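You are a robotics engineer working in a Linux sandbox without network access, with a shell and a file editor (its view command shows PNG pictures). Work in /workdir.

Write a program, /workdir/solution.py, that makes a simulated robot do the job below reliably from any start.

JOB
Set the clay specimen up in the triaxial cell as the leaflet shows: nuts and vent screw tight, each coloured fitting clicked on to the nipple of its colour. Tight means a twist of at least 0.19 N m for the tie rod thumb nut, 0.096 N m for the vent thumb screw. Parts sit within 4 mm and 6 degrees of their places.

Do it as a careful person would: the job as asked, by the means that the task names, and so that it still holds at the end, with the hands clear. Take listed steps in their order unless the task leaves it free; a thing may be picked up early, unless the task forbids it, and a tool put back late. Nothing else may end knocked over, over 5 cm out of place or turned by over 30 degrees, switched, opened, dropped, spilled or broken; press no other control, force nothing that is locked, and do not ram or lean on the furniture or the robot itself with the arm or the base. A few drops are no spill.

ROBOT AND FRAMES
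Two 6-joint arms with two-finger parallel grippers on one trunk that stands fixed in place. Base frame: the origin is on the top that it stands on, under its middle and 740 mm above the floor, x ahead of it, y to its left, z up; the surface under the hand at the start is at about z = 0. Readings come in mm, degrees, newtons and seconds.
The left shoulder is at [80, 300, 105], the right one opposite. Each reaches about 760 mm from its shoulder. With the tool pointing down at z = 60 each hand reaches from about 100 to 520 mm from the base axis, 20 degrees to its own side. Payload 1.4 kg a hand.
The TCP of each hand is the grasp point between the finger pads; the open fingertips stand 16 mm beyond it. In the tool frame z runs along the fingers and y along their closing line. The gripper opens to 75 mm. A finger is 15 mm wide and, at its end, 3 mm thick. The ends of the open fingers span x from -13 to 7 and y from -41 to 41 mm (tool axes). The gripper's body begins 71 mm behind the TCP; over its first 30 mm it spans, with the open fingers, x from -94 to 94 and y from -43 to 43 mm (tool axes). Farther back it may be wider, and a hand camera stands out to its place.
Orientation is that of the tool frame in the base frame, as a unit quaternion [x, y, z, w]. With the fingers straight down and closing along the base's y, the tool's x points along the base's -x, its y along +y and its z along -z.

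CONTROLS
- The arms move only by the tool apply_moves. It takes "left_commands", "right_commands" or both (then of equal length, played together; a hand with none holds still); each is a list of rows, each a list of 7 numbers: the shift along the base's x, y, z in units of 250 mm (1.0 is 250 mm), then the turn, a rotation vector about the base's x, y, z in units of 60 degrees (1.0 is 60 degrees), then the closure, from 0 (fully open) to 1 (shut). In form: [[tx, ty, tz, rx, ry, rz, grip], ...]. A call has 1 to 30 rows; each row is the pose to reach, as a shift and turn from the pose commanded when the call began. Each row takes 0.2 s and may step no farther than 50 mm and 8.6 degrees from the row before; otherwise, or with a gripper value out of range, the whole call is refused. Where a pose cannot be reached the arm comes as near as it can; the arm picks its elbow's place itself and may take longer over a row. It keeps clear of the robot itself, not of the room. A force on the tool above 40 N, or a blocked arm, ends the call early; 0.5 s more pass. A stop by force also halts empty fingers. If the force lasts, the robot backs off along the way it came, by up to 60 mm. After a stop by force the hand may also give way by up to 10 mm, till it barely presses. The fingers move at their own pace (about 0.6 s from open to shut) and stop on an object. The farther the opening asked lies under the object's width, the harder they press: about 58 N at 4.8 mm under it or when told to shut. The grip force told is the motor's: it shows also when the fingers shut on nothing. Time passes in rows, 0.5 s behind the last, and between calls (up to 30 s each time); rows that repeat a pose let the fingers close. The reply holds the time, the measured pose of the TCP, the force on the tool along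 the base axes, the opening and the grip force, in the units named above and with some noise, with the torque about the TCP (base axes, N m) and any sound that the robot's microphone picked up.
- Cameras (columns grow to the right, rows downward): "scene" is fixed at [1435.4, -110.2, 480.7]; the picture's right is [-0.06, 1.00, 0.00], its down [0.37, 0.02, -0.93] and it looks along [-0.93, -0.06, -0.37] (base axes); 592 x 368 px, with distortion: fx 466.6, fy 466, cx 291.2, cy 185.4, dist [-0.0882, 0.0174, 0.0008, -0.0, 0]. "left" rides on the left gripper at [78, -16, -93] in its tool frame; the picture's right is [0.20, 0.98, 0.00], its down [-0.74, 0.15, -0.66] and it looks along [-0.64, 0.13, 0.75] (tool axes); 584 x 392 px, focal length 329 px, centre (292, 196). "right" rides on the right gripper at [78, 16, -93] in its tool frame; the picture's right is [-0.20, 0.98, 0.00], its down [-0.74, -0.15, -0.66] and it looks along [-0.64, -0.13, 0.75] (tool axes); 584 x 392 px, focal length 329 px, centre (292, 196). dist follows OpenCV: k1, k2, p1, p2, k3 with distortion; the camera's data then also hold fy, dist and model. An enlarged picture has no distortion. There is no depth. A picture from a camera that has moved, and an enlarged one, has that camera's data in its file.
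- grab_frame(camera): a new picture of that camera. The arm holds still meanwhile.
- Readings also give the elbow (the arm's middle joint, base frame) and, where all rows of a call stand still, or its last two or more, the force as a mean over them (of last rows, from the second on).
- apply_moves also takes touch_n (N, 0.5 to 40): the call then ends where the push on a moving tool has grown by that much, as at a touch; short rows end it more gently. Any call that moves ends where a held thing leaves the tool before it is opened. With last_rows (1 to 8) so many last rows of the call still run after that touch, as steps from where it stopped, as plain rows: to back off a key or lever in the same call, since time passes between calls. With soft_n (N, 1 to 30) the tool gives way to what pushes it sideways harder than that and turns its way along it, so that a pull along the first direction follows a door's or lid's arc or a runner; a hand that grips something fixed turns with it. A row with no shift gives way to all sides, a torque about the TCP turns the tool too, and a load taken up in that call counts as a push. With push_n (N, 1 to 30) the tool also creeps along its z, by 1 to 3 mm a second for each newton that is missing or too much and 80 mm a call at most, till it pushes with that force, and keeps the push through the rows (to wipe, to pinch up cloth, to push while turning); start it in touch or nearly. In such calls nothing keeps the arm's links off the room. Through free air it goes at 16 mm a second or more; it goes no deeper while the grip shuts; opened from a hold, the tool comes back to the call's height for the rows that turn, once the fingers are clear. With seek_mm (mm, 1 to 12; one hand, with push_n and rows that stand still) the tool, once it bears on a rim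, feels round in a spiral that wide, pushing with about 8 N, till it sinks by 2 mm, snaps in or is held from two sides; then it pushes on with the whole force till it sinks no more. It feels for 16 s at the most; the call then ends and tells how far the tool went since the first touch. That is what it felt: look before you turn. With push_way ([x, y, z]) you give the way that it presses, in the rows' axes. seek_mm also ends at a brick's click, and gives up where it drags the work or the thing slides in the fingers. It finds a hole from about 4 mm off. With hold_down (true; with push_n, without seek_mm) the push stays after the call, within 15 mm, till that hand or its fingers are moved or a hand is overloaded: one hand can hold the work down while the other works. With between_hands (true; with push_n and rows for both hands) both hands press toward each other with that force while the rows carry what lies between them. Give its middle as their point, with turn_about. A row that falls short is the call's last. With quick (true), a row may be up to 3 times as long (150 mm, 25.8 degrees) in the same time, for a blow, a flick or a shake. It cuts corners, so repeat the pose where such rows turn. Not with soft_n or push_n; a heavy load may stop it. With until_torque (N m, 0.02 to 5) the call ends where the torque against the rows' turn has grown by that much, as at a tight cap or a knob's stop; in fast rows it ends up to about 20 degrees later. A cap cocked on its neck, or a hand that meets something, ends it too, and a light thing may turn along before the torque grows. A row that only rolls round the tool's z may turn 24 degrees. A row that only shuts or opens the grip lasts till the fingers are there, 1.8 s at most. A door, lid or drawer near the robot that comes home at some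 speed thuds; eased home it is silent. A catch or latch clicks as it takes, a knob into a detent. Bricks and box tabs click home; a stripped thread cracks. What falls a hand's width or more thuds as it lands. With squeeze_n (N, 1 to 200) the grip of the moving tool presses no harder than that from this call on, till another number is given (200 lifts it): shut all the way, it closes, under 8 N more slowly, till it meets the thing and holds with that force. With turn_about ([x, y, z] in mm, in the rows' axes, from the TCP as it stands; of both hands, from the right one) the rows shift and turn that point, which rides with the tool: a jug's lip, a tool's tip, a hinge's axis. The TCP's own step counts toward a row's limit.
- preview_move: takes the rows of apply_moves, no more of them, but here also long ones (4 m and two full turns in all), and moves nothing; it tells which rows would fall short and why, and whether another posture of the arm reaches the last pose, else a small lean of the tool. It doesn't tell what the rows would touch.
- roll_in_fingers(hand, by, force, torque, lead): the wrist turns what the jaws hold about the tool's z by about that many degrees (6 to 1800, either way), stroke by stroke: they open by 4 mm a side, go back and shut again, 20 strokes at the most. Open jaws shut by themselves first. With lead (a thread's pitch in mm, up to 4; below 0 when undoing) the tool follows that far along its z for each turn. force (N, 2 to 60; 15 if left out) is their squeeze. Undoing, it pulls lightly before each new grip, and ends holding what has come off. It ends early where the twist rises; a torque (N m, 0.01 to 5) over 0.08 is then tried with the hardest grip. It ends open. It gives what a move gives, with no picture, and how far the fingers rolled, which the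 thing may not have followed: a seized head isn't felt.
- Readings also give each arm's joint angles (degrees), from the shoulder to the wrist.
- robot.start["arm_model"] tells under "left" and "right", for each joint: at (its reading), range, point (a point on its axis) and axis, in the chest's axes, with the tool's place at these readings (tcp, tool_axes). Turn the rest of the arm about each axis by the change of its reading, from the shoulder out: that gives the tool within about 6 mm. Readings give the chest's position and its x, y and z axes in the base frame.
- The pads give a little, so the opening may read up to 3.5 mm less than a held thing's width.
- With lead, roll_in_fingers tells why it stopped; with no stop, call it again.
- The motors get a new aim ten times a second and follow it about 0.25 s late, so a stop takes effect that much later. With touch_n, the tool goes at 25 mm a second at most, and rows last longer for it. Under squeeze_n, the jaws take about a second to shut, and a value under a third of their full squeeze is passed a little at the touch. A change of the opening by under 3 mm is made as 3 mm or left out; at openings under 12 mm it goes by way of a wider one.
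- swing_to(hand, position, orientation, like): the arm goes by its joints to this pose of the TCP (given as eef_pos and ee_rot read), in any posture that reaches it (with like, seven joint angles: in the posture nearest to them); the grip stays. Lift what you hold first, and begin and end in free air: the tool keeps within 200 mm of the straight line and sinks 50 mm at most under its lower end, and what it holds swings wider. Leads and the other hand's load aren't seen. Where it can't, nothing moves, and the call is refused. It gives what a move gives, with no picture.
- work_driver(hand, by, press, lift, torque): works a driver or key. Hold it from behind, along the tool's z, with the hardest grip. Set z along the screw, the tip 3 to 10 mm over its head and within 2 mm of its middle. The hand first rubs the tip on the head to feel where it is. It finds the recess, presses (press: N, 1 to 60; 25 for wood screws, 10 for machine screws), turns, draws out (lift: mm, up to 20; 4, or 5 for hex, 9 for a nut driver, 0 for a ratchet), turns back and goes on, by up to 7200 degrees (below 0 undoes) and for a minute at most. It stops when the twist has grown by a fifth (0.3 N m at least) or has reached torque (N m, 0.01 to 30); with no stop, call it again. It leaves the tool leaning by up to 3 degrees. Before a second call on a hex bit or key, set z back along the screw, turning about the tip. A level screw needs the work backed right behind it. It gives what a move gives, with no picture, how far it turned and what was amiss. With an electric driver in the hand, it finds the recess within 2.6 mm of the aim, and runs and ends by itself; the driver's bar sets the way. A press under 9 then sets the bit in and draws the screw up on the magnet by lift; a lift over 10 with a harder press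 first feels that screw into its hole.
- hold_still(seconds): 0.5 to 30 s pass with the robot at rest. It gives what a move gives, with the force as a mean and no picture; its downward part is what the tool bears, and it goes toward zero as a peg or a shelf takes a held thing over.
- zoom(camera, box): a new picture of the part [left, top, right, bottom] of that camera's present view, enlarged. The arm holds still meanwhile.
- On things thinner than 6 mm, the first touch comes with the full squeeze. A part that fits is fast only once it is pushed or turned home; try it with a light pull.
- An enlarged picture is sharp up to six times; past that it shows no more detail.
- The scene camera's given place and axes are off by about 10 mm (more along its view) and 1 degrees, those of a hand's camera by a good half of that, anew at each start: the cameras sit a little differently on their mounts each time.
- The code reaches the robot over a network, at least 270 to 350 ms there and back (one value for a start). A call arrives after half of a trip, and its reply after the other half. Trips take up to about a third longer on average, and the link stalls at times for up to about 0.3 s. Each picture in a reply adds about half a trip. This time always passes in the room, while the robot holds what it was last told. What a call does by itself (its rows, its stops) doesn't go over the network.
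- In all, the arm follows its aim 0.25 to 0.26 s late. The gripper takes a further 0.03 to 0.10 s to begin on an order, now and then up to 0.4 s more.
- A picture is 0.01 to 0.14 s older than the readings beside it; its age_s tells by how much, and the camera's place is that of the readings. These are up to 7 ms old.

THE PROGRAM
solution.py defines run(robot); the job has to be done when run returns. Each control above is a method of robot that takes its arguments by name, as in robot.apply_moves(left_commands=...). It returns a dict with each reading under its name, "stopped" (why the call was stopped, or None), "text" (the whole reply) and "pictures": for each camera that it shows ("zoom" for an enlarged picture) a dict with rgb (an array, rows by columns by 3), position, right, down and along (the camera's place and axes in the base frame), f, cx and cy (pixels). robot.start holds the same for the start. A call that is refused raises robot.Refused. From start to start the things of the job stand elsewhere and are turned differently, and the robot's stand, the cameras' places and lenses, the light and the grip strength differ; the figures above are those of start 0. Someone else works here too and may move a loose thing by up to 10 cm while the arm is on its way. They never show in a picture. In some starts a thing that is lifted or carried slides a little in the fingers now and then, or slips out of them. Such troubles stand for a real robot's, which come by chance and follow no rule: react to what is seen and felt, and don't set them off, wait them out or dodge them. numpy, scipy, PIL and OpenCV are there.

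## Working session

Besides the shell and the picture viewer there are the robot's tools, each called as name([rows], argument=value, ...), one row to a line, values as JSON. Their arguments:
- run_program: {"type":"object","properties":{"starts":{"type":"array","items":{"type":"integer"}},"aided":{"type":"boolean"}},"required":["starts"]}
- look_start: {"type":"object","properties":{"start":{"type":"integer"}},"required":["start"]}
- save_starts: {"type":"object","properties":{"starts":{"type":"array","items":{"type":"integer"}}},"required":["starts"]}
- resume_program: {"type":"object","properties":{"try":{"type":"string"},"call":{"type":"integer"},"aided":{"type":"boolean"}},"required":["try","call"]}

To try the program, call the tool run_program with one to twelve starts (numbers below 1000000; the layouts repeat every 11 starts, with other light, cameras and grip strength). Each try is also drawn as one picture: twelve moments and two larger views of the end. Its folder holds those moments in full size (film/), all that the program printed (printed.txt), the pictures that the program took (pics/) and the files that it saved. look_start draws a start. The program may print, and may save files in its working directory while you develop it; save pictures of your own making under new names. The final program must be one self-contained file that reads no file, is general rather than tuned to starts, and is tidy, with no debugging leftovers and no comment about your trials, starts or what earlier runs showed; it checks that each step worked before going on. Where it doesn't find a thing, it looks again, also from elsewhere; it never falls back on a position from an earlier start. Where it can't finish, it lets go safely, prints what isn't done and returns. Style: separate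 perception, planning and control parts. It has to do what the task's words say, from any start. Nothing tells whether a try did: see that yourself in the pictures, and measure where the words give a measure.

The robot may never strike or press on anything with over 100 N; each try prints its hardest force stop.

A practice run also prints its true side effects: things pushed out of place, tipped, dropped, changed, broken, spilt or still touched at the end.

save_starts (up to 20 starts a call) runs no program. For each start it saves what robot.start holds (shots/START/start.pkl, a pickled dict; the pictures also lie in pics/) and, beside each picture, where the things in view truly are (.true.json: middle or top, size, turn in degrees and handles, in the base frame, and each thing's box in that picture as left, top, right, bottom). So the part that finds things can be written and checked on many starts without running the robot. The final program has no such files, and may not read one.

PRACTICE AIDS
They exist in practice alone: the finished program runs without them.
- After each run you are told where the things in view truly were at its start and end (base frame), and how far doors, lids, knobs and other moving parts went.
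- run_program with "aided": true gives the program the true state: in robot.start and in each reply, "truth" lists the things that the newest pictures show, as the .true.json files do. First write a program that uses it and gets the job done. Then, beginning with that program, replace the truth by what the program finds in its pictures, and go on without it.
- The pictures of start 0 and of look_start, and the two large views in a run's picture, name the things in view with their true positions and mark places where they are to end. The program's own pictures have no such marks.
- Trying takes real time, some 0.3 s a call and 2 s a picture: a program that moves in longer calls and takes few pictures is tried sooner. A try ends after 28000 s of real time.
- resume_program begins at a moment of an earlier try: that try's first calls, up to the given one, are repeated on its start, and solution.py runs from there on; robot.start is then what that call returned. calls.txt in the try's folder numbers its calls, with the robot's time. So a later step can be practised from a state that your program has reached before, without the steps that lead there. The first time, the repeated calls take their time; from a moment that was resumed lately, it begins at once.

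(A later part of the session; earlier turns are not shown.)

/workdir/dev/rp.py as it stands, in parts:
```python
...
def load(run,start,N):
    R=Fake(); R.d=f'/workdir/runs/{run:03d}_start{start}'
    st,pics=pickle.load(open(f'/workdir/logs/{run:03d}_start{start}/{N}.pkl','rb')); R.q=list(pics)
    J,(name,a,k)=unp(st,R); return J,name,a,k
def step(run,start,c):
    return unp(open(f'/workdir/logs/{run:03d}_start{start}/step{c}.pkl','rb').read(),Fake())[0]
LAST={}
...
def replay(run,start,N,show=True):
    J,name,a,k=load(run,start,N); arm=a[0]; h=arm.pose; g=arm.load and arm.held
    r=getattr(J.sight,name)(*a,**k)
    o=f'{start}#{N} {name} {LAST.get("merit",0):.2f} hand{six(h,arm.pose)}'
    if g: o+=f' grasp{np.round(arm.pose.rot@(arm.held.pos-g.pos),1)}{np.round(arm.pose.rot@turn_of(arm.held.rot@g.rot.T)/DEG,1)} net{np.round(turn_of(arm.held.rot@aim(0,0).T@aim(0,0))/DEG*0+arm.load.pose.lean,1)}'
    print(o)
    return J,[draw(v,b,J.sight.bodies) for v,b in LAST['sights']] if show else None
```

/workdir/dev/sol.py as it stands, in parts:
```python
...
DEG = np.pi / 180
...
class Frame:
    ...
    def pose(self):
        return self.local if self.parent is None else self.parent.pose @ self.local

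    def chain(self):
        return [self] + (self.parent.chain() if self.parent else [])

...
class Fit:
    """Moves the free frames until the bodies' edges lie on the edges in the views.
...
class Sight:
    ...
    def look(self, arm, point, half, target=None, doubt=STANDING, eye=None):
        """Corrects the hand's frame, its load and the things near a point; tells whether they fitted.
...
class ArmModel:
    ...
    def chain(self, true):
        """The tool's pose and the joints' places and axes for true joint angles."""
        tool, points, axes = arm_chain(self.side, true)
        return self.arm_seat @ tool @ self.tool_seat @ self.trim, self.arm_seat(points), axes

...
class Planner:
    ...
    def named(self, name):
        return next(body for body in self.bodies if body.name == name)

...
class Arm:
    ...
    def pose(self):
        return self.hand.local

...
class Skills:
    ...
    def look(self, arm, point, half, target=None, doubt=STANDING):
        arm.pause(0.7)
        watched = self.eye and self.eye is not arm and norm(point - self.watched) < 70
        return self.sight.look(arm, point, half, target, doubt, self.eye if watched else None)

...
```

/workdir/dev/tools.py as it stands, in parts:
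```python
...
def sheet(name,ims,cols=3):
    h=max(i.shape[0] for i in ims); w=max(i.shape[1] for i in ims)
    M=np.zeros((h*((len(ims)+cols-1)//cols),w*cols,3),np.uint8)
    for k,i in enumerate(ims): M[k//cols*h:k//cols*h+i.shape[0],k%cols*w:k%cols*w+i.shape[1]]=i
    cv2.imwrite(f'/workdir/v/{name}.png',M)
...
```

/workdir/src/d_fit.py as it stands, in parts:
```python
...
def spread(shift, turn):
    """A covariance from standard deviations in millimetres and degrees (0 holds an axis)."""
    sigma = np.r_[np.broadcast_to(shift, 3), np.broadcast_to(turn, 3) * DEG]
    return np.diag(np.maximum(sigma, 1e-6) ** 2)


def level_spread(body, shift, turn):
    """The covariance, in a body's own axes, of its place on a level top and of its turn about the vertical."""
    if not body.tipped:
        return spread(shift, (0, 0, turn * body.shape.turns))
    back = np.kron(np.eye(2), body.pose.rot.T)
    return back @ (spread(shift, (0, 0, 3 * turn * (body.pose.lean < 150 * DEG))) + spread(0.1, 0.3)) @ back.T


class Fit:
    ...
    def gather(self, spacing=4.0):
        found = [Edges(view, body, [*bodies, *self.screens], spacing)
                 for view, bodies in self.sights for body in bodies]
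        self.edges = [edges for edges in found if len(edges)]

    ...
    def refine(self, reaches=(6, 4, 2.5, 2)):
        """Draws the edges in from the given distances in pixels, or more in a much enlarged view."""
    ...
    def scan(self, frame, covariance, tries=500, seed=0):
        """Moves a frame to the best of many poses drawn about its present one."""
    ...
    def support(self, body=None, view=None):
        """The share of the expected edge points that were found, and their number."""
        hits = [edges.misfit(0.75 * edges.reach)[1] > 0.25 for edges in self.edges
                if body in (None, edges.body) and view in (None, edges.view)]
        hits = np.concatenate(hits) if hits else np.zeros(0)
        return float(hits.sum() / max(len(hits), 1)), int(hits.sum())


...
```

```bash
cd /workdir/dev; export OMP_NUM_THREADS=1; cat tools.py | head -60; cat > t3.py <<'E'
from rp import *
ims=[]
for n in (150,162):
    J,im=replay(80,411,n); ims+=im
    from sol import *
    s=LAST['sights']
    f=Fit(s,{},J.sight.bodies) if 0 else None
sheet('a',ims,3)
E
timeout 300 python3 t3.py
```

```text
import sys; sys.path.insert(0,'/workdir/dev')
from sol import *
import pickle, json
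np.set_printoptions(precision=2,suppress=True,linewidth=170)
def draw(view,bodies,screens=(),sc=1,color=None):
    im=cv2.resize(view.rgb[:,:,::-1].copy(),None,fx=sc,fy=sc,interpolation=cv2.INTER_CUBIC)
    for b in bodies:
        e=Edges(view,b,[*bodies,*screens],4)
        if not len(e): continue
        e.search(2); g,t=e.misfit(1.5)
        for p,k in zip(e.pixels,t):
            p=((p+.5)*sc-.5).round().astype(int)
            cv2.circle(im,tuple(p.tolist()),1 if sc>1 else 0,color or ((255,0,255) if k>.25 else (0,0,255)),-1)
    return im
def sheet(name,ims,cols=3):
    h=max(i.shape[0] for i in ims); w=max(i.shape[1] for i in ims)
    M=np.zeros((h*((len(ims)+cols-1)//cols),w*cols,3),np.uint8)
    for k,i in enumerate(ims): M[k//cols*h:k//cols*h+i.shape[0],k%cols*w:k%cols*w+i.shape[1]]=i
    cv2.imwrite(f'/workdir/v/{name}.png',M)
def loadlog(run):
    import glob
    d=glob.glob(f'/workdir/runs/{run:03d}_*')[0]
    L=pickle.load(open(d+'/log.pkl','rb'))
    for l in L: l['pic']['rgb']=cv2.imread(f"{d}/{l['name']}.png")[:,:,::-1].copy()
    return {l['name']:l for l in L},d
def shift_search(view,bodies,reach,screens=(),blur=2.0):
    g=cv2.GaussianBlur(view.rgb.astype(np.float32),(0,0),1.0)
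    gx,gy=cv2.Sobel(g,cv2.CV_32F,1,0)/8,cv2.Sobel(g,cv2.CV_32F,0,1)/8
    mag=np.sqrt((gx**2+gy**2).sum(2))
    maps=[]
    for k in range(8):
        a=k*np.pi/8; d=np.linalg.norm(gx*np.cos(a)+gy*np.sin(a),axis=2)
        m=(d/(mag+1e-3))**8*np.clip((mag-2)/10,0,1)
        m=cv2.GaussianBlur(m,(0,0),blur); m-=cv2.GaussianBlur(m,(0,0),4*blur)
        maps.append(np.pad(m,reach))
    S=np.zeros((2*reach+1,)*2,np.float32)
    for b in bodies:
        e=Edges(view,b,[*bodies,*screens],5)
        for p,n in zip(e.pixels.round().astype(int),e.normals):
            S+=maps[int(round(np.arctan2(n[1],n[0])/np.pi*8))%8][p[1]:p[1]+2*reach+1,p[0]:p[0]+2*reach+1]
    i=np.unravel_index(S.argmax(),S.shape)
    return np.array([i[1]-reach,i[0]-reach]),S.max()
411#150 look 0.44 hand[ 3.2 10.5 -1. ][-1.1 -0.1 -1.6] grasp[ 1.   1.2 -0.6][ 0.7  0.3 -0. ] net[0. 0. 0.]
411#162 look 0.48 hand[ 3.7  4.7 -0.4][0.7 0.3 0.6] grasp[-1.1 -0.3 -0.2][-0.2  0.9  0. ] net[0. 0. 0.]
```

View /workdir/v/a.png

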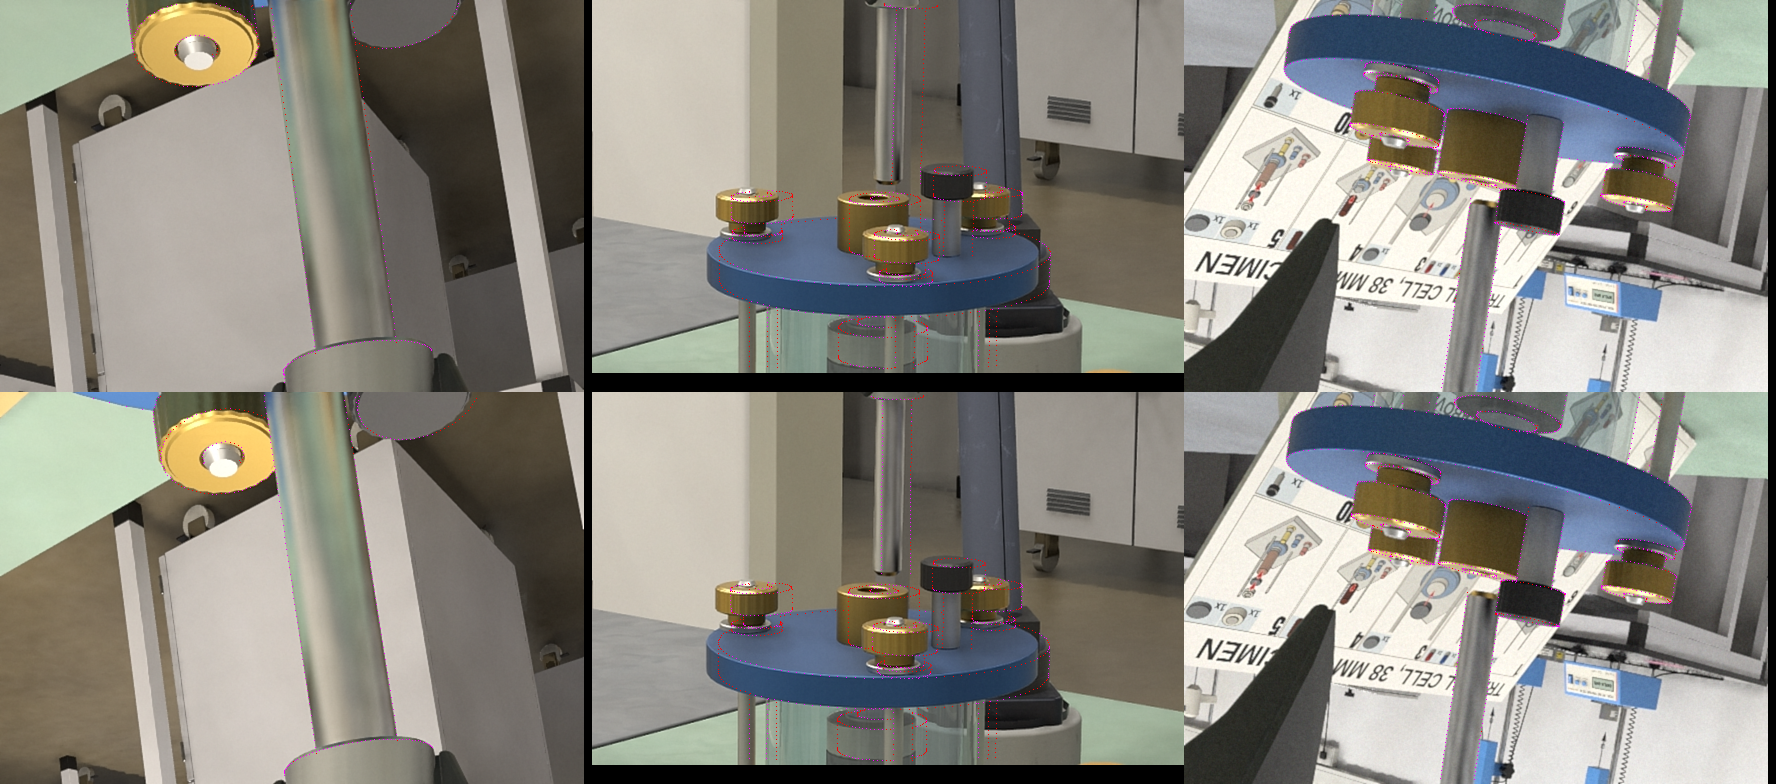

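```bash
cd /workdir/dev; export OMP_NUM_THREADS=1; ls ../runs/080_start411 | head; cat > t3.py <<'E'
from rp import *
import re,glob
for s in (411,):
  for l in open(f'/workdir/logs/080_start{s}/log.txt'):
    m=re.match(r'## (\w+\(.*\)) try(\d) t\d+ c(\d+)',l)
    if m:
        try: J=step(80,s,int(m[3]))
        except Exception as e: continue
        try:
            b=J.plan.named('base'); print(m[1][:28].ljust(28),m[3],b.pose.pos[:2],round(b.pose.yaw/DEG,1),J.sight.camera.pose.pos)
        except Exception: pass
E
timeout 300 python3 t3.py; grep -n -i 'base' ../runs/080_start411/printed.txt | head -5
```

```text
calls.txt
film
film.png
pics
printed.txt
solution.py
calibrate(<sol.Arm object at 12 [ 413.8  -118.99] 151.7 [1751.07 -284.48  464.2 ]
calibrate(<sol.Arm object at 32 [ 413.8  -118.99] 151.7 [1751.07 -284.48  464.2 ]
find_hidden()                52 [ 413.8  -118.99] 151.7 [1751.07 -284.48  464.2 ]
connect('red',)              52 [ 413.8  -118.99] 151.7 [1751.07 -284.48  464.2 ]
connect('blue',)             98 [ 413.05 -118.97] 151.6 [1751.07 -284.48  464.2 ]
connect('yellow',)           143 [ 413.64 -118.97] 151.7 [1751.07 -284.48  464.2 ]
park('chamber',)             185 [ 413.32 -119.09] 151.7 [1751.07 -284.48  464.2 ]
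park_specimen()              210 [ 412.99 -119.08] 151.7 [1751.07 -284.48  464.2 ]
park_pad()                   210 [ 412.99 -119.08] 151.7 [1751.07 -284.48  464.2 ]
pile_disc(38.0,)             242 [ 412.99 -119.08] 151.7 [1751.07 -284.48  464.2 ]
pile('specimen', 46.0)       326 [ 413.01 -118.98] 151.8 [1751.07 -284.48  464.2 ]
pile_disc(122.0,)            394 [ 413.58 -119.57] 151.8 [1751.07 -284.48  464.2 ]
pile('pad', 130.0)           459 [ 414.8  -118.55] 151.7 [1751.07 -284.48  464.2 ]
return_rest()                525 [ 415.4  -117.35] 151.6 [1751.07 -284.48  464.2 ]
set_chamber()                546 [ 411.87 -118.25] 151.6 [1751.07 -284.48  464.2 ]
set_head()                   622 [ 415.17 -119.12] 151.7 [1751.07 -284.48  464.2 ]
set_washer(0,)               674 [ 416.39 -117.42] 151.7 [1751.07 -284.48  464.2 ]
set_washer(1,)               722 [ 417.   -117.56] 151.6 [1751.07 -284.48  464.2 ]
set_washer(2,)               775 [ 417.44 -116.97] 151.6 [1751.07 -284.48  464.2 ]
start_nut(0,)                823 [ 418.71 -116.01] 151.6 [1751.07 -284.48  464.2 ]
run_nut(0,)                  873 [ 419.87 -114.52] 151.2 [1751.07 -284.48  464.2 ]
start_nut(1,)                919 [ 417.54 -114.13] 151.4 [1751.07 -284.48  464.2 ]
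run_nut(1,)                  965 [ 418.47 -112.59] 150.8 [1751.07 -284.48  464.2 ]
start_nut(2,)                1004 [ 415.36 -113.14] 150.0 [1751.07 -284.48  464.2 ]
run_nut(2,)                  1052 [ 416.16 -112.93] 151.3 [1751.07 -284.48  464.2 ]
tighten_nuts()               1090 [ 414.09 -113.02] 151.2 [1751.07 -284.48  464.2 ]
start_vent()                 1253 [ 417.27 -114.18] 152.0 [1751.07 -284.48  464.2 ]
run_vent()                   1300 [ 419.2  -113.35] 151.9 [1751.07 -284.48  464.2 ]
tighten_vent()               1351 [ 416.25 -113.06] 151.5 [1751.07 -284.48  464.2 ]
set_ram()                    1395 [ 416.47 -113.43] 151.8 [1751.07 -284.48  464.2 ]
set_ram()                    1421 [ 416.56 -112.67] 151.2 [1751.07 -284.48  464.2 ]
set_ram()                    1464 [ 416.49 -112.22] 151.0 [1751.07 -284.48  464.2 ]
set_ram()                    1483 [ 416.25 -113.2 ] 150.7 [1751.07 -284.48  464.2 ]
set_ram()                    1525 [ 416.46 -112.75] 150.9 [1751.07 -284.48  464.2 ]
set_ram()                    1549 [ 416.42 -112.08] 150.9 [1751.07 -284.48  464.2 ]
```

```bash
cd /workdir; cat src/d_fit.py | sed -n 1,300p
```

```text
# =====================================================================================
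# Perception: fitting the models' edges to pictures
# =====================================================================================
PIXEL_OFFSET, PIXEL_NOISE, PIXEL_BIAS = 0.5, 0.4, 0.2
EDGE_ERROR = 0.12  # millimetres by which a model's edge may be off
TONES = np.array([(1, 0, 1 / 3), (-1, -1, 1 / 3), (0, 1, 1 / 3)])  # from logarithms of red, green and blue to COLOURS
LIKELY, FOUND, SURE = 0.3, 0.48, 0.68  # the merits from which a search is followed up, believed and ended


class View:
    """A picture without distortion and the frame (right, down, along) of its camera."""

    def __init__(self, picture, frame, screens=(), table=None):
        self.rgb = np.asarray(picture['rgb'])
        self.focal = float(picture['f'])
        self.centre = np.array([picture['cx'], picture['cy']], float) - PIXEL_OFFSET
        self.size = np.array(self.rgb.shape[1::-1])
        self.frame = frame
        self.smooth = cv2.GaussianBlur(self.rgb.astype(np.float32), (0, 0), 0.7)
        self.screens, self.table = list(screens), table
        self.maps = {}

    def project(self, points):
        seen = self.frame.pose.inverse()(points)
        return seen[..., :2] / np.maximum(seen[..., 2:], 1e-3) * self.focal + self.centre

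    def scale(self, point):
        """Pixels to the millimetre at a point."""
        return self.focal / max(self.frame.pose.inverse()(point)[2], 20)

    def on_level(self, pixel, height):
        """The point at a given height that a pixel shows."""
        pose = self.frame.pose
        ray = pose.rot @ np.r_[(np.asarray(pixel) - self.centre) / self.focal, 1]
        return pose.pos + ray * (height - pose.pos[2]) / ray[2]

    def sample(self, pixels):
        pixels = pixels.astype(np.float32)
        return cv2.remap(self.smooth, pixels[..., 0], pixels[..., 1], cv2.INTER_LINEAR,
                         borderMode=cv2.BORDER_REPLICATE)

    def shows(self, points, border=0):
        pixels = self.project(points)
        ahead = (points - self.frame.pose.pos) @ self.frame.pose.axis > 20
        return ahead & ((pixels >= border) & (pixels <= self.size - 1 - border)).all(axis=-1)

    def sees(self, points, screens, own=None):
        """Which points neither these bodies nor the robot hide."""
        eye, seen = self.frame.pose.pos, np.ones(len(points), bool)
        ways = (points - eye) / np.linalg.norm(points - eye, axis=1, keepdims=True)
        for screen in {*screens, *self.screens}:
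            back = screen.pose.inverse()
            middle = screen.pose(screen.shape.middle) - eye
            near = seen & (middle @ middle - (ways @ middle) ** 2 < (screen.shape.extent + 3) ** 2)
            if near.any():
                grow = 2.0 if screen in self.screens and screen is not own else -0.25
                seen[near] = ~screen.shape.hides(back(eye), back(points[near]), grow)
        return seen

    def commonest(self, points):
        """The colour that most of these points have, or None if they are out of view."""
        if not self.shows(points).any():
            return None
        colours = self.sample(self.project(points[self.shows(points)])[None])[0]
        tones = np.log(colours + 8) @ TONES / (1, 1, 6)
        alike = np.linalg.norm(tones - tones[:, None], axis=2) < 0.045
        return np.median(colours[alike[alike.sum(axis=1).argmax()]], axis=0)

    def likeness(self, colour, points):
        """How well (0 to 1) the picture has a named colour at each point."""
        wanted = np.array(COLOURS[colour], float)
        hue, strength = unit(wanted[:2] + 1e-6), norm(wanted[:2])
        axes = np.array([(*hue, 0), (hue[1], -hue[0], 0), (0, 0, 1)]).T / (
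            (0.05, 0.04, 0.2) + strength * np.array((0.3, 0.14, 0.3)))
        column, row, inside = self.cells(self.size, self.project(points))
        miss = (np.log((self.smooth[row, column] + 8) / (self.table + 8)) @ TONES - wanted) @ axes
        return np.exp(-(miss ** 2).sum(axis=-1) / 2) * inside

    @cached_property
    def slants(self):
        """For eight directions, how clearly an edge runs that way at each pixel."""
        image = cv2.GaussianBlur(self.smooth, (0, 0), 0.7)
        across, down = (cv2.Sobel(image, cv2.CV_32F, *order) / 8 for order in ((1, 0), (0, 1)))
        xx, yy, xy = (across ** 2).sum(axis=2), (down ** 2).sum(axis=2), (across * down).sum(axis=2)
        steep = np.sqrt(xx + yy) + 1e-3
        clear = np.clip((steep - 1) / (steep + 4), 0, 1)
        return [(clear * ((xx * np.sin(a) ** 2 + yy * np.cos(a) ** 2 - xy * np.sin(2 * a)) / steep ** 2) ** 4)
                .astype(np.float16) for a in np.arange(8, dtype=np.float32) * np.pi / 8]

    def edge_map(self, blur):
        """The slants, blurred, as far as they stand out from their surroundings."""
        blur = 1.5 ** max(0, round(np.log(max(blur, 1e-3)) / np.log(1.5)))
        if blur not in self.maps:
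            shrink, layers = min(1, 2.25 / blur), []
            width = 2 * int((4 * blur + 3) * shrink) + 1
            for slant in self.slants:
                small = cv2.resize(slant.astype(np.float32), None, fx=shrink, fy=shrink, interpolation=cv2.INTER_AREA)
                near = cv2.GaussianBlur(small, (0, 0), blur * shrink)
                layers.append(((near - cv2.blur(near, (width, width))) * max(1, blur / 2)).astype(np.float16))
            self.maps[blur] = np.stack(layers)
        return self.maps[blur]

    def on_edges(self, pixels, ahead, blur):
        """How clearly an edge runs from each pixel towards the one just ahead of it."""
        along = ahead - pixels
        slant = np.rint(np.arctan2(along[..., 1], along[..., 0]) * 8 / np.pi).astype(int) % 8
        layers = self.edge_map(blur)
        column, row, inside = self.cells(layers.shape[:0:-1], pixels)
        return layers[slant, row, column].astype(np.float32) * inside

    def cells(self, size, pixels):
        """The pixels' columns and rows in a map of the picture of this size, and which lie within it."""
        column, row = np.moveaxis(np.floor((np.clip(pixels, -9, 9999) + 0.5) * size / self.size).astype(np.int32), -1, 0)
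        inside = (column >= 0) & (row >= 0) & (column < size[0]) & (row < size[1])
        return column * inside, row * inside, inside


def stitch(tiles):
    """One picture from enlarged ones of a camera that stands still."""
    focal = float(np.mean([tile['f'] for tile in tiles]))
    ends = [(np.array([(0, 0), tile['rgb'].shape[1::-1]]) - (tile['cx'], tile['cy'])) / tile['f'] for tile in tiles]
    low, high = focal * np.min(ends, axis=(0, 1)), focal * np.max(ends, axis=(0, 1))
    size, total = tuple((high - low).astype(int).tolist()), 1e-6
    for tile in tiles:
        scale = focal / tile['f']
        shift = -low - PIXEL_OFFSET - scale * (np.array([tile['cx'], tile['cy']]) - PIXEL_OFFSET)
        inward = np.outer(*(np.minimum(np.arange(n), np.arange(n)[::-1]) for n in tile['rgb'].shape[:2]))
        layers = np.dstack([tile['rgb'] * inward[..., None], inward]).astype(np.float32)
        total = total + cv2.warpAffine(layers, np.c_[scale * np.eye(2), shift], size)
    return dict(rgb=(total[..., :3] / total[..., 3:]).clip(0, 255).astype(np.uint8), f=focal, cx=-low[0], cy=-low[1])


def camera_pose(picture):
    axes = np.array([picture['right'], picture['down'], picture['along']], float).T
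    return Pose(Rotation.from_matrix(axes).as_matrix(), picture['position'])


class Edges:
    """The points on a body's edges that a view should show, and the edges found near them."""

    def __init__(self, view, body, screens, spacing=4.0):
        self.view, self.body = view, body
        eye, pose = view.frame.pose.pos, body.pose
        local, tangents, numbers = body.shape.edge_points(pose.inverse()(eye), view.focal, spacing)
        points = pose(local)
        pixels = view.project(points)
        along = (view.project(pose(local + 0.1 * tangents)) - pixels)
        length = np.linalg.norm(along, axis=1)
        keep = view.shows(points, 3) & (length > 1e-6)
        keep[keep] = view.sees(points[keep], [body, *screens], body)
        self.local, self.tangents = local[keep], tangents[keep]
        self.pixels, self.numbers = pixels[keep], numbers[keep]
        self.scale = view.scale(points[keep].mean(axis=0)) if keep.any() else 1.0
        self.along = along[keep] / length[keep, None]
        self.normals = self.along[:, ::-1] * (1, -1)
        self.reach = self.offsets = self.strength = None

    def __len__(self):
        return len(self.local)

    def search(self, reach):
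        """Finds the three best steps in colour across each edge point."""
        self.reach = reach
        steps = np.arange(-reach - 1.5, reach + 1.6, 0.5)
        across = self.pixels[:, None] + steps[None, :, None] * self.normals[:, None]
        profile = sum(self.view.sample(across + k * self.along[:, None]) for k in (-1.3, 0, 1.3)) / 3
        slope = np.linalg.norm(profile[:, 2:] - profile[:, :-2], axis=2)
        left, middle, right = slope[:, :-2], slope[:, 1:-1], slope[:, 2:]
        peaks = np.where((middle >= left) & (middle > right), middle, 0)
        place = steps[2:-2] + 0.25 * (left - right) / np.minimum(left - 2 * middle + right, -1e-6)
        best = np.argsort(-peaks, axis=1)[:, :3]
        self.strength = np.take_along_axis(peaks, best, 1)
        self.offsets = np.where(self.strength > 0, np.take_along_axis(place, best, 1), 99)

    def misfit(self, width):
        """Each point's distance from its likeliest edge, and the trust in that edge."""
        moved = ((self.view.project(self.body.pose(self.local)) - self.pixels) * self.normals).sum(axis=1)
        gaps = self.offsets - moved[:, None]
        clear = np.clip((self.strength - 2.0) / 6.0, 0, 1)
        rank = np.sqrt(self.strength / np.maximum(self.strength.max(axis=1, keepdims=True), 1e-6))
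        trust = clear * rank / (1 + (gaps / width) ** 2) ** 2
        pick = trust.argmax(axis=1)[:, None]
        return np.take_along_axis(gaps, pick, 1)[:, 0], np.take_along_axis(trust, pick, 1)[:, 0]

    def sense(self, frame):
        """1 if the body rides on the frame, -1 if the camera does, 0 if both or neither do."""
        return (frame in self.body.chain()) - (frame in self.view.frame.chain())

    def slopes(self, frame):
        """How the points move across their edges, in pixels, as a frame is nudged."""
        if not self.sense(frame):
            return 0.0
        return self.sense(frame) * pixel_slopes(self.view, self.body.pose(self.local), self.normals, frame.pose)

    def moved(self, frame, steps, local):
        """The pixels at which points of the body show after each of the frame's nudges."""
        points = (frame.pose.inverse() @ self.body.pose)(local)
        turns = Rotation.from_rotvec(steps[:, 3:]).as_matrix()
        if self.sense(frame) > 0:
            points = points @ turns.transpose(0, 2, 1) + steps[:, None, :3]
        else:
            points = (points - steps[:, None, :3]) @ turns
        return self.view.project(frame.pose(points))

    def rate(self, frame, steps, blur):
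        """For each nudge of the frame, how well the points then lie on edges, summed."""
        pixels = self.moved(frame, steps, self.local)
        return self.view.on_edges(pixels, self.moved(frame, steps, self.local + 0.1 * self.tangents), blur).sum(axis=1)


def pixel_slopes(view, points, normals, pose):
    camera = view.frame.pose
    seen = camera.inverse()(points)
    inward = -(normals * seen[:, :2]).sum(axis=1) / seen[:, 2]
    pull = (np.c_[normals, inward] * (view.focal / seen[:, 2:])) @ camera.rot.T
    return np.c_[pull @ pose.rot, np.cross(points - pose.pos, pull) @ pose.rot]


def spread(shift, turn):
    """A covariance from standard deviations in millimetres and degrees (0 holds an axis)."""
    sigma = np.r_[np.broadcast_to(shift, 3), np.broadcast_to(turn, 3) * DEG]
    return np.diag(np.maximum(sigma, 1e-6) ** 2)


def level_spread(body, shift, turn):
    """The covariance, in a body's own axes, of its place on a level top and of its turn about the vertical."""
    if not body.tipped:
        return spread(shift, (0, 0, turn * body.shape.turns))
    back = np.kron(np.eye(2), body.pose.rot.T)
    return back @ (spread(shift, (0, 0, 3 * turn * (body.pose.lean < 150 * DEG))) + spread(0.1, 0.3)) @ back.T


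class Fit:
    """Moves the free frames until the bodies' edges lie on the edges in the views.

    `sights` pairs each view with the bodies to look for in it. `free` gives for each frame
    that may move the covariance of its present pose. `screens` are things that may hide edges.
    """

    def __init__(self, sights, free, screens=()):
        self.sights, self.frames, self.screens = sights, list(free), list(screens)
        self.priors = [frame.local for frame in self.frames]
        self.stiffness = np.zeros((6 * len(free),) * 2)
        for i, covariance in enumerate(free.values()):
            self.stiffness[6 * i:6 * i + 6, 6 * i:6 * i + 6] = np.linalg.inv(covariance)
        self.information = self.stiffness
        self.edges = []

    def gather(self, spacing=4.0):
        found = [Edges(view, body, [*bodies, *self.screens], spacing)
                 for view, bodies in self.sights for body in bodies]
        self.edges = [edges for edges in found if len(edges)]

    def slopes(self, edges):
        rows = np.zeros((len(edges), 6 * len(self.frames)))
        for i, frame in enumerate(self.frames):
            rows[:, 6 * i:6 * i + 6] = edges.slopes(frame)
        return rows

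    def drift(self):
        return np.concatenate([prior.step_to(frame.local) for prior, frame in zip(self.priors, self.frames)])

    def apply(self, step):
        for i, frame in enumerate(self.frames):
            frame.local = frame.local.nudged(step[6 * i:6 * i + 6])

    def improve(self, share):
        information, pull = self.stiffness.copy(), -self.stiffness @ self.drift()
        for edges in self.edges:
            gaps, trust = edges.misfit(share * edges.reach)
            rows = self.slopes(edges)
            # Points on one edge share the model's error, so a long edge counts for less per point.
            crowd = np.bincount(edges.numbers, trust)[edges.numbers]
            shared = EDGE_ERROR * edges.scale
            weight = trust / (PIXEL_NOISE ** 2 + (shared ** 2 + PIXEL_BIAS ** 2) * crowd / 4)
            information += rows.T @ (rows * weight[:, None])
            pull += rows.T @ (weight * gaps)
        self.information = information
        self.apply(np.linalg.solve(information, pull))

    def refine(self, reaches=(6, 4, 2.5, 2)):
        """Draws the edges in from the given distances in pixels, or more in a much enlarged view."""
        for reach in reaches:
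            self.gather()
            for edges in self.edges:
                edges.search(reach * max(1, edges.scale / 4))
            for share in (0.9, 0.65, 0.5):
                self.improve(share)
        return self

    def scan(self, frame, covariance, tries=500, seed=0):
        """Moves a frame to the best of many poses drawn about its present one."""
        chance, root = np.random.default_rng(seed), np.linalg.cholesky(covariance)
        self.gather(spacing=9)
        movers = [edges for edges in self.edges if edges.sense(frame)]
        wander = [np.sqrt(((edges.slopes(frame) @ root) ** 2).sum(axis=1).mean()) for edges in movers]
        best, size = np.zeros((1, 6)), 1.0
        while movers and size * max(wander) > 1.0:
```

```bash
cd /workdir/dev; export OMP_NUM_THREADS=1; sed -n 300,345p ../src/d_fit.py; cat > t3.py <<'E'
from rp import *
import re,glob,sys
run,s=int(sys.argv[1]),int(sys.argv[2])
ns=[int(m) for m in re.findall(r'look#(\d+)',open(f'/workdir/logs/{run:03d}_start{s}/log.txt').read())]
for n in ns[::int(sys.argv[3])]:
    J,name,a,k=load(run,s,n); b=J.plan.named('base'); p0=b.pose
    J.sight.look(*a,**k); p1=b.pose
    scene,things=LAST['sights'][1]
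    fam=[t for t in things if t.chain()[-1] is b]
    if not fam: continue
    s0=Fit([(scene,fam)],{},J.sight.bodies); s0.gather(); 
    sup0=Fit([(scene,fam)],{scene.frame:spread(0.01,0.0001)},J.sight.bodies).refine((2,)).support()
    scene.frame.local=J.sight.camera.pose
    d=level_spread(b,(4,4,0),0.5)
    f=Fit([(scene,fam)],{b:4*d},J.sight.bodies).scan(b,d,1000).refine()
    print(n,np.round(a[1]),'before',p0.pos[:2],'after',p1.pos[:2],'%.2f'%sup0[0],'scene',b.pose.pos[:2],round(b.pose.yaw/DEG,1),'%.2f %d'%f.support())
E
timeout 500 python3 t3.py 80 411 3
```

```text
        while movers and size * max(wander) > 1.0:
            draws = np.vstack([best, np.resize(best, (tries, 6)) + size * chance.normal(size=(tries, 6))])
            rates = sum(edges.rate(frame, draws @ root.T, size * far / 5) for edges, far in zip(movers, wander))
            best, size = draws[np.argsort(-rates)[:int(4 + 16 * size)]], size / 2
        frame.local = frame.local.nudged(root @ best[0])
        return self

    def support(self, body=None, view=None):
        """The share of the expected edge points that were found, and their number."""
        hits = [edges.misfit(0.75 * edges.reach)[1] > 0.25 for edges in self.edges
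                if body in (None, edges.body) and view in (None, edges.view)]
        hits = np.concatenate(hits) if hits else np.zeros(0)
        return float(hits.sum() / max(len(hits), 1)), int(hits.sum())


class Search:
    """Looks far and wide for a body that rests at a given lean, with what rides on it.

    Colours say where it may be; the edges decide between the likeliest places.
    """

    def __init__(self, views, family, others, lean=0):
        self.views, self.family, self.others, self.body = views, family, others, family[0]
        self.rest, self.turns = resting(self.body.shape, lean), bool(self.body.shape.blocks) or 0 < lean < 180
        self.patches, self.chance = {}, np.random.default_rng(0)
        for member in family:
            for colour, points in member.shape.patches:
                self.patches.setdefault(colour, []).extend((self.rest @ self.body.pose.inverse() @ member.pose)(points))

    @staticmethod
    def spots(points, places, yaws):
        cos, sin, (x, y, z) = np.cos(yaws)[:, None], np.sin(yaws)[:, None], np.transpose(points)
        return np.stack([cos * x - sin * y, sin * x + cos * y, 0 * cos + z], axis=-1) + places[:, None, :3]

    def colours(self, view, places):
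        """How well (0 to 1) all the colours fit at each place (x, y, z, yaw)."""
        rates = np.ones(len(places))
        for colour, points in self.patches.items():
            points = self.spots(points, places, places[:, 3])
            likeness = view.likeness(colour, points)
            likely = likeness > 0.15
            behind = 1.5 * points[likely] - 0.5 * view.frame.pose.pos
            alike = [other for other in self.others if colour in dict(other.shape.patches)]
            likeness[likely] *= view.sees(points[likely], self.others) * (0.4 + 0.6 * view.sees(behind, alike))
            rates *= (0.03 + likeness.mean(axis=1)) ** (1 / len(self.patches))
        return rates
9 [461. -29.  45.] before [ 412.93 -118.8 ] after [ 413.64 -118.97] 0.94 scene [ 413.49 -118.91] 151.7 0.92 825
14 [ 564. -193.  129.] before [ 413.32 -119.09] after [ 412.99 -119.08] 0.95 scene [ 413.36 -118.96] 151.7 0.94 771
21 [ 641. -181.   15.] before [ 412.19 -118.76] after [ 411.52 -118.56] 0.85 scene [ 413.37 -118.87] 151.7 0.85 266
27 [ 413. -119.   48.] before [ 412.94 -118.75] after [ 412.79 -119.13] 0.94 scene [ 413.5  -119.18] 151.8 0.94 892
33 [ 368. -120.   46.] before [ 412.81 -118.84] after [ 413.72 -119.53] 0.95 scene [ 413.42 -119.13] 151.8 0.95 1251
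42 [ 415. -118.  126.] before [ 414.17 -118.44] after [ 414.8  -118.55] 0.93 scene [ 411.75 -118.79] 151.7 0.94 630
48 [ 414. -118.  140.] before [ 414.42 -118.21] after [ 414.96 -117.6 ] 0.94 scene [ 411.41 -118.84] 151.7 0.93 541
51 [ 660. -173.   15.] before [ 413.3  -118.04] after [ 411.87 -118.25] 0.85 scene [ 412.7  -118.65] 151.6 0.86 236
56 [ 413. -118.   34.] before [ 412.75 -118.28] after [ 414.27 -118.97] 0.95 scene [ 412.47 -118.71] 151.8 0.95 1358
62 [ 415. -119.  203.] before [ 415.17 -119.12] after [ 415.9 -117.2] 0.91 scene [ 411.32 -118.64] 151.7 0.89 623
68 [ 389. -168.  203.] before [ 416.39 -117.42] after [ 417.01 -117.37] 0.96 scene [ 410.74 -118.55] 151.7 0.96 482
77 [ 476. -115.  179.] before [ 417.72 -116.89] after [ 417.44 -116.97] 0.94 scene [ 410.15 -118.57] 151.7 0.94 856
83 [387. -67. 185.] before [ 417.74 -116.6 ] after [ 418.7  -115.85] 0.53 scene [ 410.94 -118.71] 151.8 0.92 604
89 [ 391. -166.  203.] before [ 418.57 -114.9 ] after [ 418.97 -114.43] 0.44 scene [ 410.72 -118.63] 151.7 0.96 507
92 [ 392. -165.  192.] before [ 420.38 -114.43] after [ 420.06 -113.95] 0.35 scene [ 410.22 -118.75] 151.8 0.88 598
95 [ 391. -165.  189.] before [ 418.83 -113.9 ] after [ 418.36 -114.01] 0.34 scene [ 410.3  -118.71] 151.7 0.88 705
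101 [ 476. -113.  203.] before [ 417.54 -114.13] after [ 418.17 -113.95] 0.45 scene [ 410.34 -118.7 ] 151.8 0.92 506
104 [ 476. -112.  193.] before [ 417.76 -112.48] after [ 417.16 -112.49] 0.39 scene [ 410.85 -118.72] 151.6 0.78 559
107 [ 475. -113.  189.] before [ 416.59 -112.71] after [ 416.16 -112.98] 0.35 scene [ 410.39 -118.69] 151.7 0.78 664
113 [386. -63. 203.] before [ 415.36 -113.14] after [ 415.75 -113.1 ] 0.44 scene [ 410.92 -118.64] 151.7 0.93 437
116 [386. -64. 193.] before [ 416.08 -112.76] after [ 415.6  -112.57] 0.43 scene [ 410.26 -118.69] 151.8 0.85 523
119 [385. -64. 189.] before [ 414.73 -112.8 ] after [ 414.3  -112.88] 0.41 scene [ 410.86 -118.6 ] 151.8 0.86 642
122 [ 472. -112.  188.] before [ 413.86 -113.15] after [ 413.58 -113.31] 0.38 scene [ 408.7  -118.34] 151.9 0.81 669
125 [ 473. -112.  188.] before [ 415.08 -113.24] after [ 415.44 -114.12] 0.43 scene [ 409.99 -118.68] 151.7 0.86 699
128 [ 475. -111.  187.] before [ 416.58 -113.84] after [ 416.79 -114.79] 0.43 scene [ 410.92 -118.69] 151.8 0.88 722
134 [433. -85. 182.] before [ 417.27 -114.18] after [ 418.17 -113.81] 0.45 scene [ 410.39 -118.73] 151.8 0.87 877
137 [435. -83. 200.] before [ 418.96 -112.58] after [ 418.52 -112.32] 0.35 scene [ 410.88 -118.65] 151.7 0.88 846
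140 [434. -84. 197.] before [ 417.84 -112.16] after [ 417.48 -112.19] 0.35 scene [ 409.88 -118.51] 151.7 0.86 828
143 [433. -83. 196.] before [ 416.96 -112.58] after [ 416.25 -113.06] 0.39 scene [ 410.35 -118.73] 151.7 0.85 866
162 [ 416. -113.  204.] before [ 416.25 -113.2 ] after [ 416.46 -112.75] 0.44 scene [ 410.57 -118.63] 151.7 0.89 948
169 [ 416. -113.  204.] before [ 416.46 -112.75] after [ 416.42 -112.08] 0.39 scene [ 410.14 -118.75] 151.7 0.88 939
```

```bash
cd /workdir/dev; export OMP_NUM_THREADS=1; cat > t4.py <<'E'
from rp import *
import re,glob,sys
run=int(sys.argv[1])
for d in sorted(glob.glob(f'/workdir/logs/{run:03d}_start*')):
  s=int(d.split('start')[1]); P=[]
  for l in open(d+'/log.txt'):
    m=re.match(r'## (\w+\(.*\)) try(\d) t\d+ c(\d+)',l)
    if m:
        try: P.append(step(run,s,int(m[3])).plan.named('base').pose.pos[:2])
        except Exception as e: continue
  P=np.array(P)-P[0]; print(s,'x',P[:,0].min().round(1),P[:,0].max().round(1),'y',P[:,1].min().round(1),P[:,1].max().round(1))
E
timeout 500 python3 t4.py 80; cd ..; awk '/^## set_chamber/{f=1} f' logs/080_start406/log.txt | cut -c1-330 | head -40
```

```text
402 x -3.0 2.1 y -0.4 1.5
403 x -3.5 2.0 y -0.3 1.5
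404 x -3.0 1.5 y -0.0 1.2
405 x -2.5 2.1 y -0.2 1.8
406 x -3.4 0.8 y -0.1 1.8
407 x -2.7 1.4 y -0.4 1.5
408 x -0.6 2.2 y -1.0 0.6
409 x -2.4 1.4 y -0.1 1.8
410 x -1.8 1.5 y -0.2 1.3
411 x -1.9 6.1 y -0.6 6.9
412 x -2.1 1.8 y -0.3 1.0
## set_chamber() try0 t942 c610 real1046
  at r[297.1 143.1 202.4] miss[ 0.7 -1.4  2.2] c612 w27.7 
  look#59 c615 True [0.76] 1s hand[ 4.3  6.2 -1. ][-0.4 -0.1 -0.2] chamber[-0.8 -2.2 -0.1]0
  settle 0.7 0.4,-1.4,-0.1 -0.3,-0.6,-0.3
  shut 6.9 miss[ 0.6 -0.1  1. ] F52.8
  close_on chamber az60 t59 True
  in_hand#60 c620  [] 0s grasp[0. 0. 0.][0. 0. 0.]
  at r[353.8 -92.3 359.1] miss[0.9 0.2 2. ] c621 w6.9 
  at l[382.8 120.4 237.2] miss[ 0.7 -0.2 -2.3] c623 w75.0 
  place_hand#61 c625  [0.8] 0s hand[-0.1  1.3 -1.9][-0.4  0.2 -0. ]
  settle 0.8 0.0,-0.2,0.8
  look#62 c630 True [0.87] 1s hand[-5.  -2.9  2.2][-1.1 -1.8 -0.1] grasp[ 2.  -0.1 -1.5][-0.4 -0.3  0.6]
  settle 1.0 -2.2,-2.6,1.4 -1.9,-1.6,-0.5 -0.5,-0.8,0.1
  look#63 c660 True [0.72] 1s hand[ 3.8  2.6 -2.6][0.7 1.5 0.3] grasp[6.3 0.8 4.4][-0.6 -1.4  1.2]
  FEEL False miss[-3.7  1.6 -0.2] after 0.7,0.3,0.3 -0.9,-0.7,-0.8 0.1,-0.1,-0.5 -0.2,-0.2,-0.5 0.3,0.0,-0.9 0.3,-0.0,0.5 0.5,0.1,-0.2 -0.3,-0.3,-0.4 0.0,-0.1,0.3 -0.8,-0.7,0.2 0.3,2.0,0.1 -1.0,0.3,-0.1 0.0,1.0,0.1 0.3,1.1,0.4 -0.9,0.5,-0.8 -0.4,-0.3,0.1 0.1,-1.0,0.1 0.7,-0.4,1.6 0.4,-0.7,0.0 0.6,-0.6,-0.2 0.2,-0.8,-0.3 0.8,-0.4
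  look#64 c685 True [0.78] 1s hand[-0.5 -0.1  0. ][-0.   0.1  0.1] grasp[ 2.  -0.7 -0.1][ 0.3 -1.4 -0.6]
  FEEL False miss[-3.8  0.7 -0.4] after 0.2,0.0,0.0 0.5,0.0,2.4 1.2,0.2,3.0 -1.1,-1.4,-1.5 -1.1,-1.5,-0.6 0.9,-0.3,1.6 1.0,-0.2,1.6 0.7,-0.4,0.2 0.1,-0.0,0.9 0.3,-0.1,1.6 -0.1,-0.1,0.9 0.5,0.1,1.7 1.1,0.4,2.5 1.7,1.3,3.0 1.9,1.3,4.4 3.6,2.0,4.9
  look#65 c710 True [0.76] 1s hand[ 0.  -0.4  0.3][ 0.1 -0.3 -0.1] grasp[3.8 0.2 0.7][-0.1 -1.5  0.2]
  FEEL False miss[-3.2  0.  -1.8] after -0.9,-1.3,-1.8 -0.7,-1.0,1.1 -0.2,-0.5,1.5 0.9,0.1,1.9 0.9,0.1,2.6 1.2,0.3,2.7 -0.1,1.3,2.1 -0.7,0.6,0.4 0.1,1.3,1.1 0.5,0.6,0.8 1.8,0.6,1.4 3.0,0.3,2.2 3.2,0.4,2.9 3.2,0.7,3.6 3.3,0.7,5.1 3.6,1.0,6.3
  look#66 c735 True [0.74] 1s hand[-0.5  0.3 -0.4][-0.1  0.2  0. ] grasp[13.6  6.1  2.8][ 1.8 -5.4  0.8]
  FEEL False miss[-4.8 -0.1  1.9] after -0.0,-1.2,1.3 0.7,-0.4,2.7 -0.4,-0.4,0.4 2.2,3.8,1.0 2.3,3.9,2.2 -1.5,3.0,1.3 -0.5,1.4,1.6 0.1,1.2,2.7 2.1,1.8,3.5 3.2,-0.7,4.2 3.3,-0.7,5.1 4.1,-0.6,5.8 4.2,-0.6,6.7 4.8,-0.3,7.3 4.6,-0.3,8.9 5.0,1.4,9.6
  !!! the chamber does not go on set_chamber>install>put_chamber>insert 
  at l[349.6 298.6 295. ] miss[-2.  -1.8 -0.8] c755 w75.0 
## set_chamber() try1 t1198 c755 real1311
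  !!! there is no free way for the right arm set_chamber>install>put_chamber>go>travel 
  PUT BACK
## set_chamber() try2 t1198 c755 real1406
  !!! there is no free way for the right arm set_chamber>install>put_chamber>go>travel 
## set_chamber() try3 t1198 c755 real1424
  !!! there is no free way for the right arm set_chamber>install>put_chamber>go>travel 
  PUT BACK
## set_chamber() try4 t1198 c755 real1510
  !!! there is no free way for the right arm set_chamber>install>put_chamber>go>travel 
## set_chamber() try5 t1198 c755 real1528
  !!! there is no free way for the right arm set_chamber>install>put_chamber>go>travel 
  PUT BACK
  at l[349.6 298.8 294.8] miss[-0.5 -1.2 -0.2] c756 w75.0 
## end t1229 c756 real1676 cpu317
```

```bash
cd /workdir/dev; export OMP_NUM_THREADS=1; cat > t3.py <<'E'
from rp import *
ims=[]
for n in (62,63,64,65):
    J,im=replay(80,406,n); ims+=im
sheet('a',ims,3)
E
timeout 300 python3 t3.py; grep -n -A14 "'chamber'" ../src/b_parts.py | head -50
```

```text
406#62 look 0.87 hand[-5.  -2.9  2.2][-1.1 -1.8 -0.1] grasp[ 2.  -0.1 -1.5][-0.4 -0.3  0.6] net[0. 0. 0.]
406#63 look 0.72 hand[ 3.8  2.6 -2.6][0.7 1.5 0.3] grasp[6.3 0.8 4.4][-0.6 -1.4  1.2] net[0. 0. 0.]
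406#64 look 0.78 hand[-0.5 -0.1  0. ][-0.   0.1  0.1] grasp[ 2.  -0.7 -0.1][ 0.3 -1.4 -0.6] net[0. 0. 0.]
406#65 look 0.76 hand[ 0.  -0.4  0.3][ 0.1 -0.3 -0.1] grasp[3.8 0.2 0.7][-0.1 -1.5  0.2] net[0. 0. 0.]
106:    'chamber': chamber_shape(),
107-    'disc': Shape().drum(18.9, 0.1, 7.9).paint('grey', ring(14, 8)),
108-    'specimen': Shape().drum(18.9, 0.2, 75.8).paint('clay', ring(16, 3) + ring(16, 38) + ring(16, 76)),
109-    'pad': Shape().drum(18.9, 0.2, 13.5).drum(10.7, 13.5, 15.8, rims=(False, True)).paint('white', ring(16, 13.5)),
110-    'washer': Shape().drum(10.8, 0.1, 2.9).rim(4.7, 3.0).paint('steel', ring(8, 3)),
111-    'nut': (Shape().drum(13.15, 6.1, 15.5).drum(8.0, 0.1, 6.1, rims=(True, False)).rim(4.4, 16.0)
112-            .paint('brass', ring(10, 15.5))),
113-    'ram': Shape().drum(6.0, 0, 76.0, rims=(False, False)).drum(11.0, 76.0, 89.8).paint('steel', column(45, 89)),
114-    'vent screw': (Shape().drum(6.0, 8.0, 34.0, rims=(False, False)).drum(10.85, 34.0, 44.8)
115-                   .paint('dark', ring(8, 44.8))),
116-    'rest': rest_shape(),
117-    'leaflet': leaflet_shape(),
118-    'trunk': Shape().drum(50, 0, 45).drum(24, 45, 900, rims=(False, False), outline=False),
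119-    'arm foot': Shape().drum(95, 0, 5).drum(48, 0, 150).paint('dark', ring(48, 50)),
120-    'tray': tray_shape(),
--
125:LEANS = {'specimen': (90,), 'chamber': (90,), 'pad': (90, 180), 'nut': (90, 180), 'ram': (86.2,), 'vent screw': (79.4, 180),
126-         **{colour: (90, 180) for colour in NIPPLES}}
127:ENDS_ALIKE = ('specimen', 'chamber')
128-
129-
130-def resting(shape, lean):
131-    """A part's pose at such an angle, in an upright frame under its middle."""
132-    if not lean:
133-        return Pose()
134-    rot = rot_y(lean * DEG)
135-    lowest = min(z * rot[2, 2] - radius * rot[0, 2] for _, _, radius, *ends, _ in shape.drums for z in ends)
136-    return Pose(rot, (-rot[0, 2] * shape.middle[2], 0, -lowest))
137-
138-
139-class Hold(NamedTuple):
140-    """How a kind of part is gripped."""
141-    low: float        # height of the pads' lower corners over the part's foot
--
158:    'chamber': Hold(129, 9, 28, FULL_SQUEEZE, 0.27, (55, 59, 51), off=42),
159-    'specimen': Hold(50, 38, 56, 30, 0.16, (55, 51, 47, 59, 43), waist=42),
160-    'disc': Hold(2.2, 38, 54, 15, 0.02, (43, 45, 47, 49, 51, 41, 38)),
161-    'pad': Hold(6, 38, 54, 15, 0.03, (43, 46, 48, 50, 52, 40, 37), waist=12),
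162-    'rest': Hold(9.5, 26, 44, 25, 0.0, (44, 47, 49, 51, 52, 40), 0, at=(70.0, 0.0, 0.0)),
163-    'head': Hold(16, 30, 50, FULL_SQUEEZE, 0.5, (48, 50, 45, 52, 42, 54)),
164-    'washer': Hold(-3, 21.6, 36, 20, 0.0, (38, 34, 42), 27, depth=6),
165-    'nut': Hold(6.5, 26.3, 42, FULL_SQUEEZE, 0.02, (42, 45, 38, 34, 48, 30), waist=13.5),
166-    'vent screw': Hold(35.5, 20.5, 40, 20, 0.02, (45, 41, 49, 37, 33), 28, depth=7.2, waist=42),
167-    'ram': Hold(78.5, 22, 40, 25, 0.1, (45, 49, 41, 53, 37), 50, depth=30, waist=85),
168-}
169-
170-
171-class Thread(NamedTuple):
172-    """How a nut or screw goes on. Heights are those of its foot over its seat."""
```

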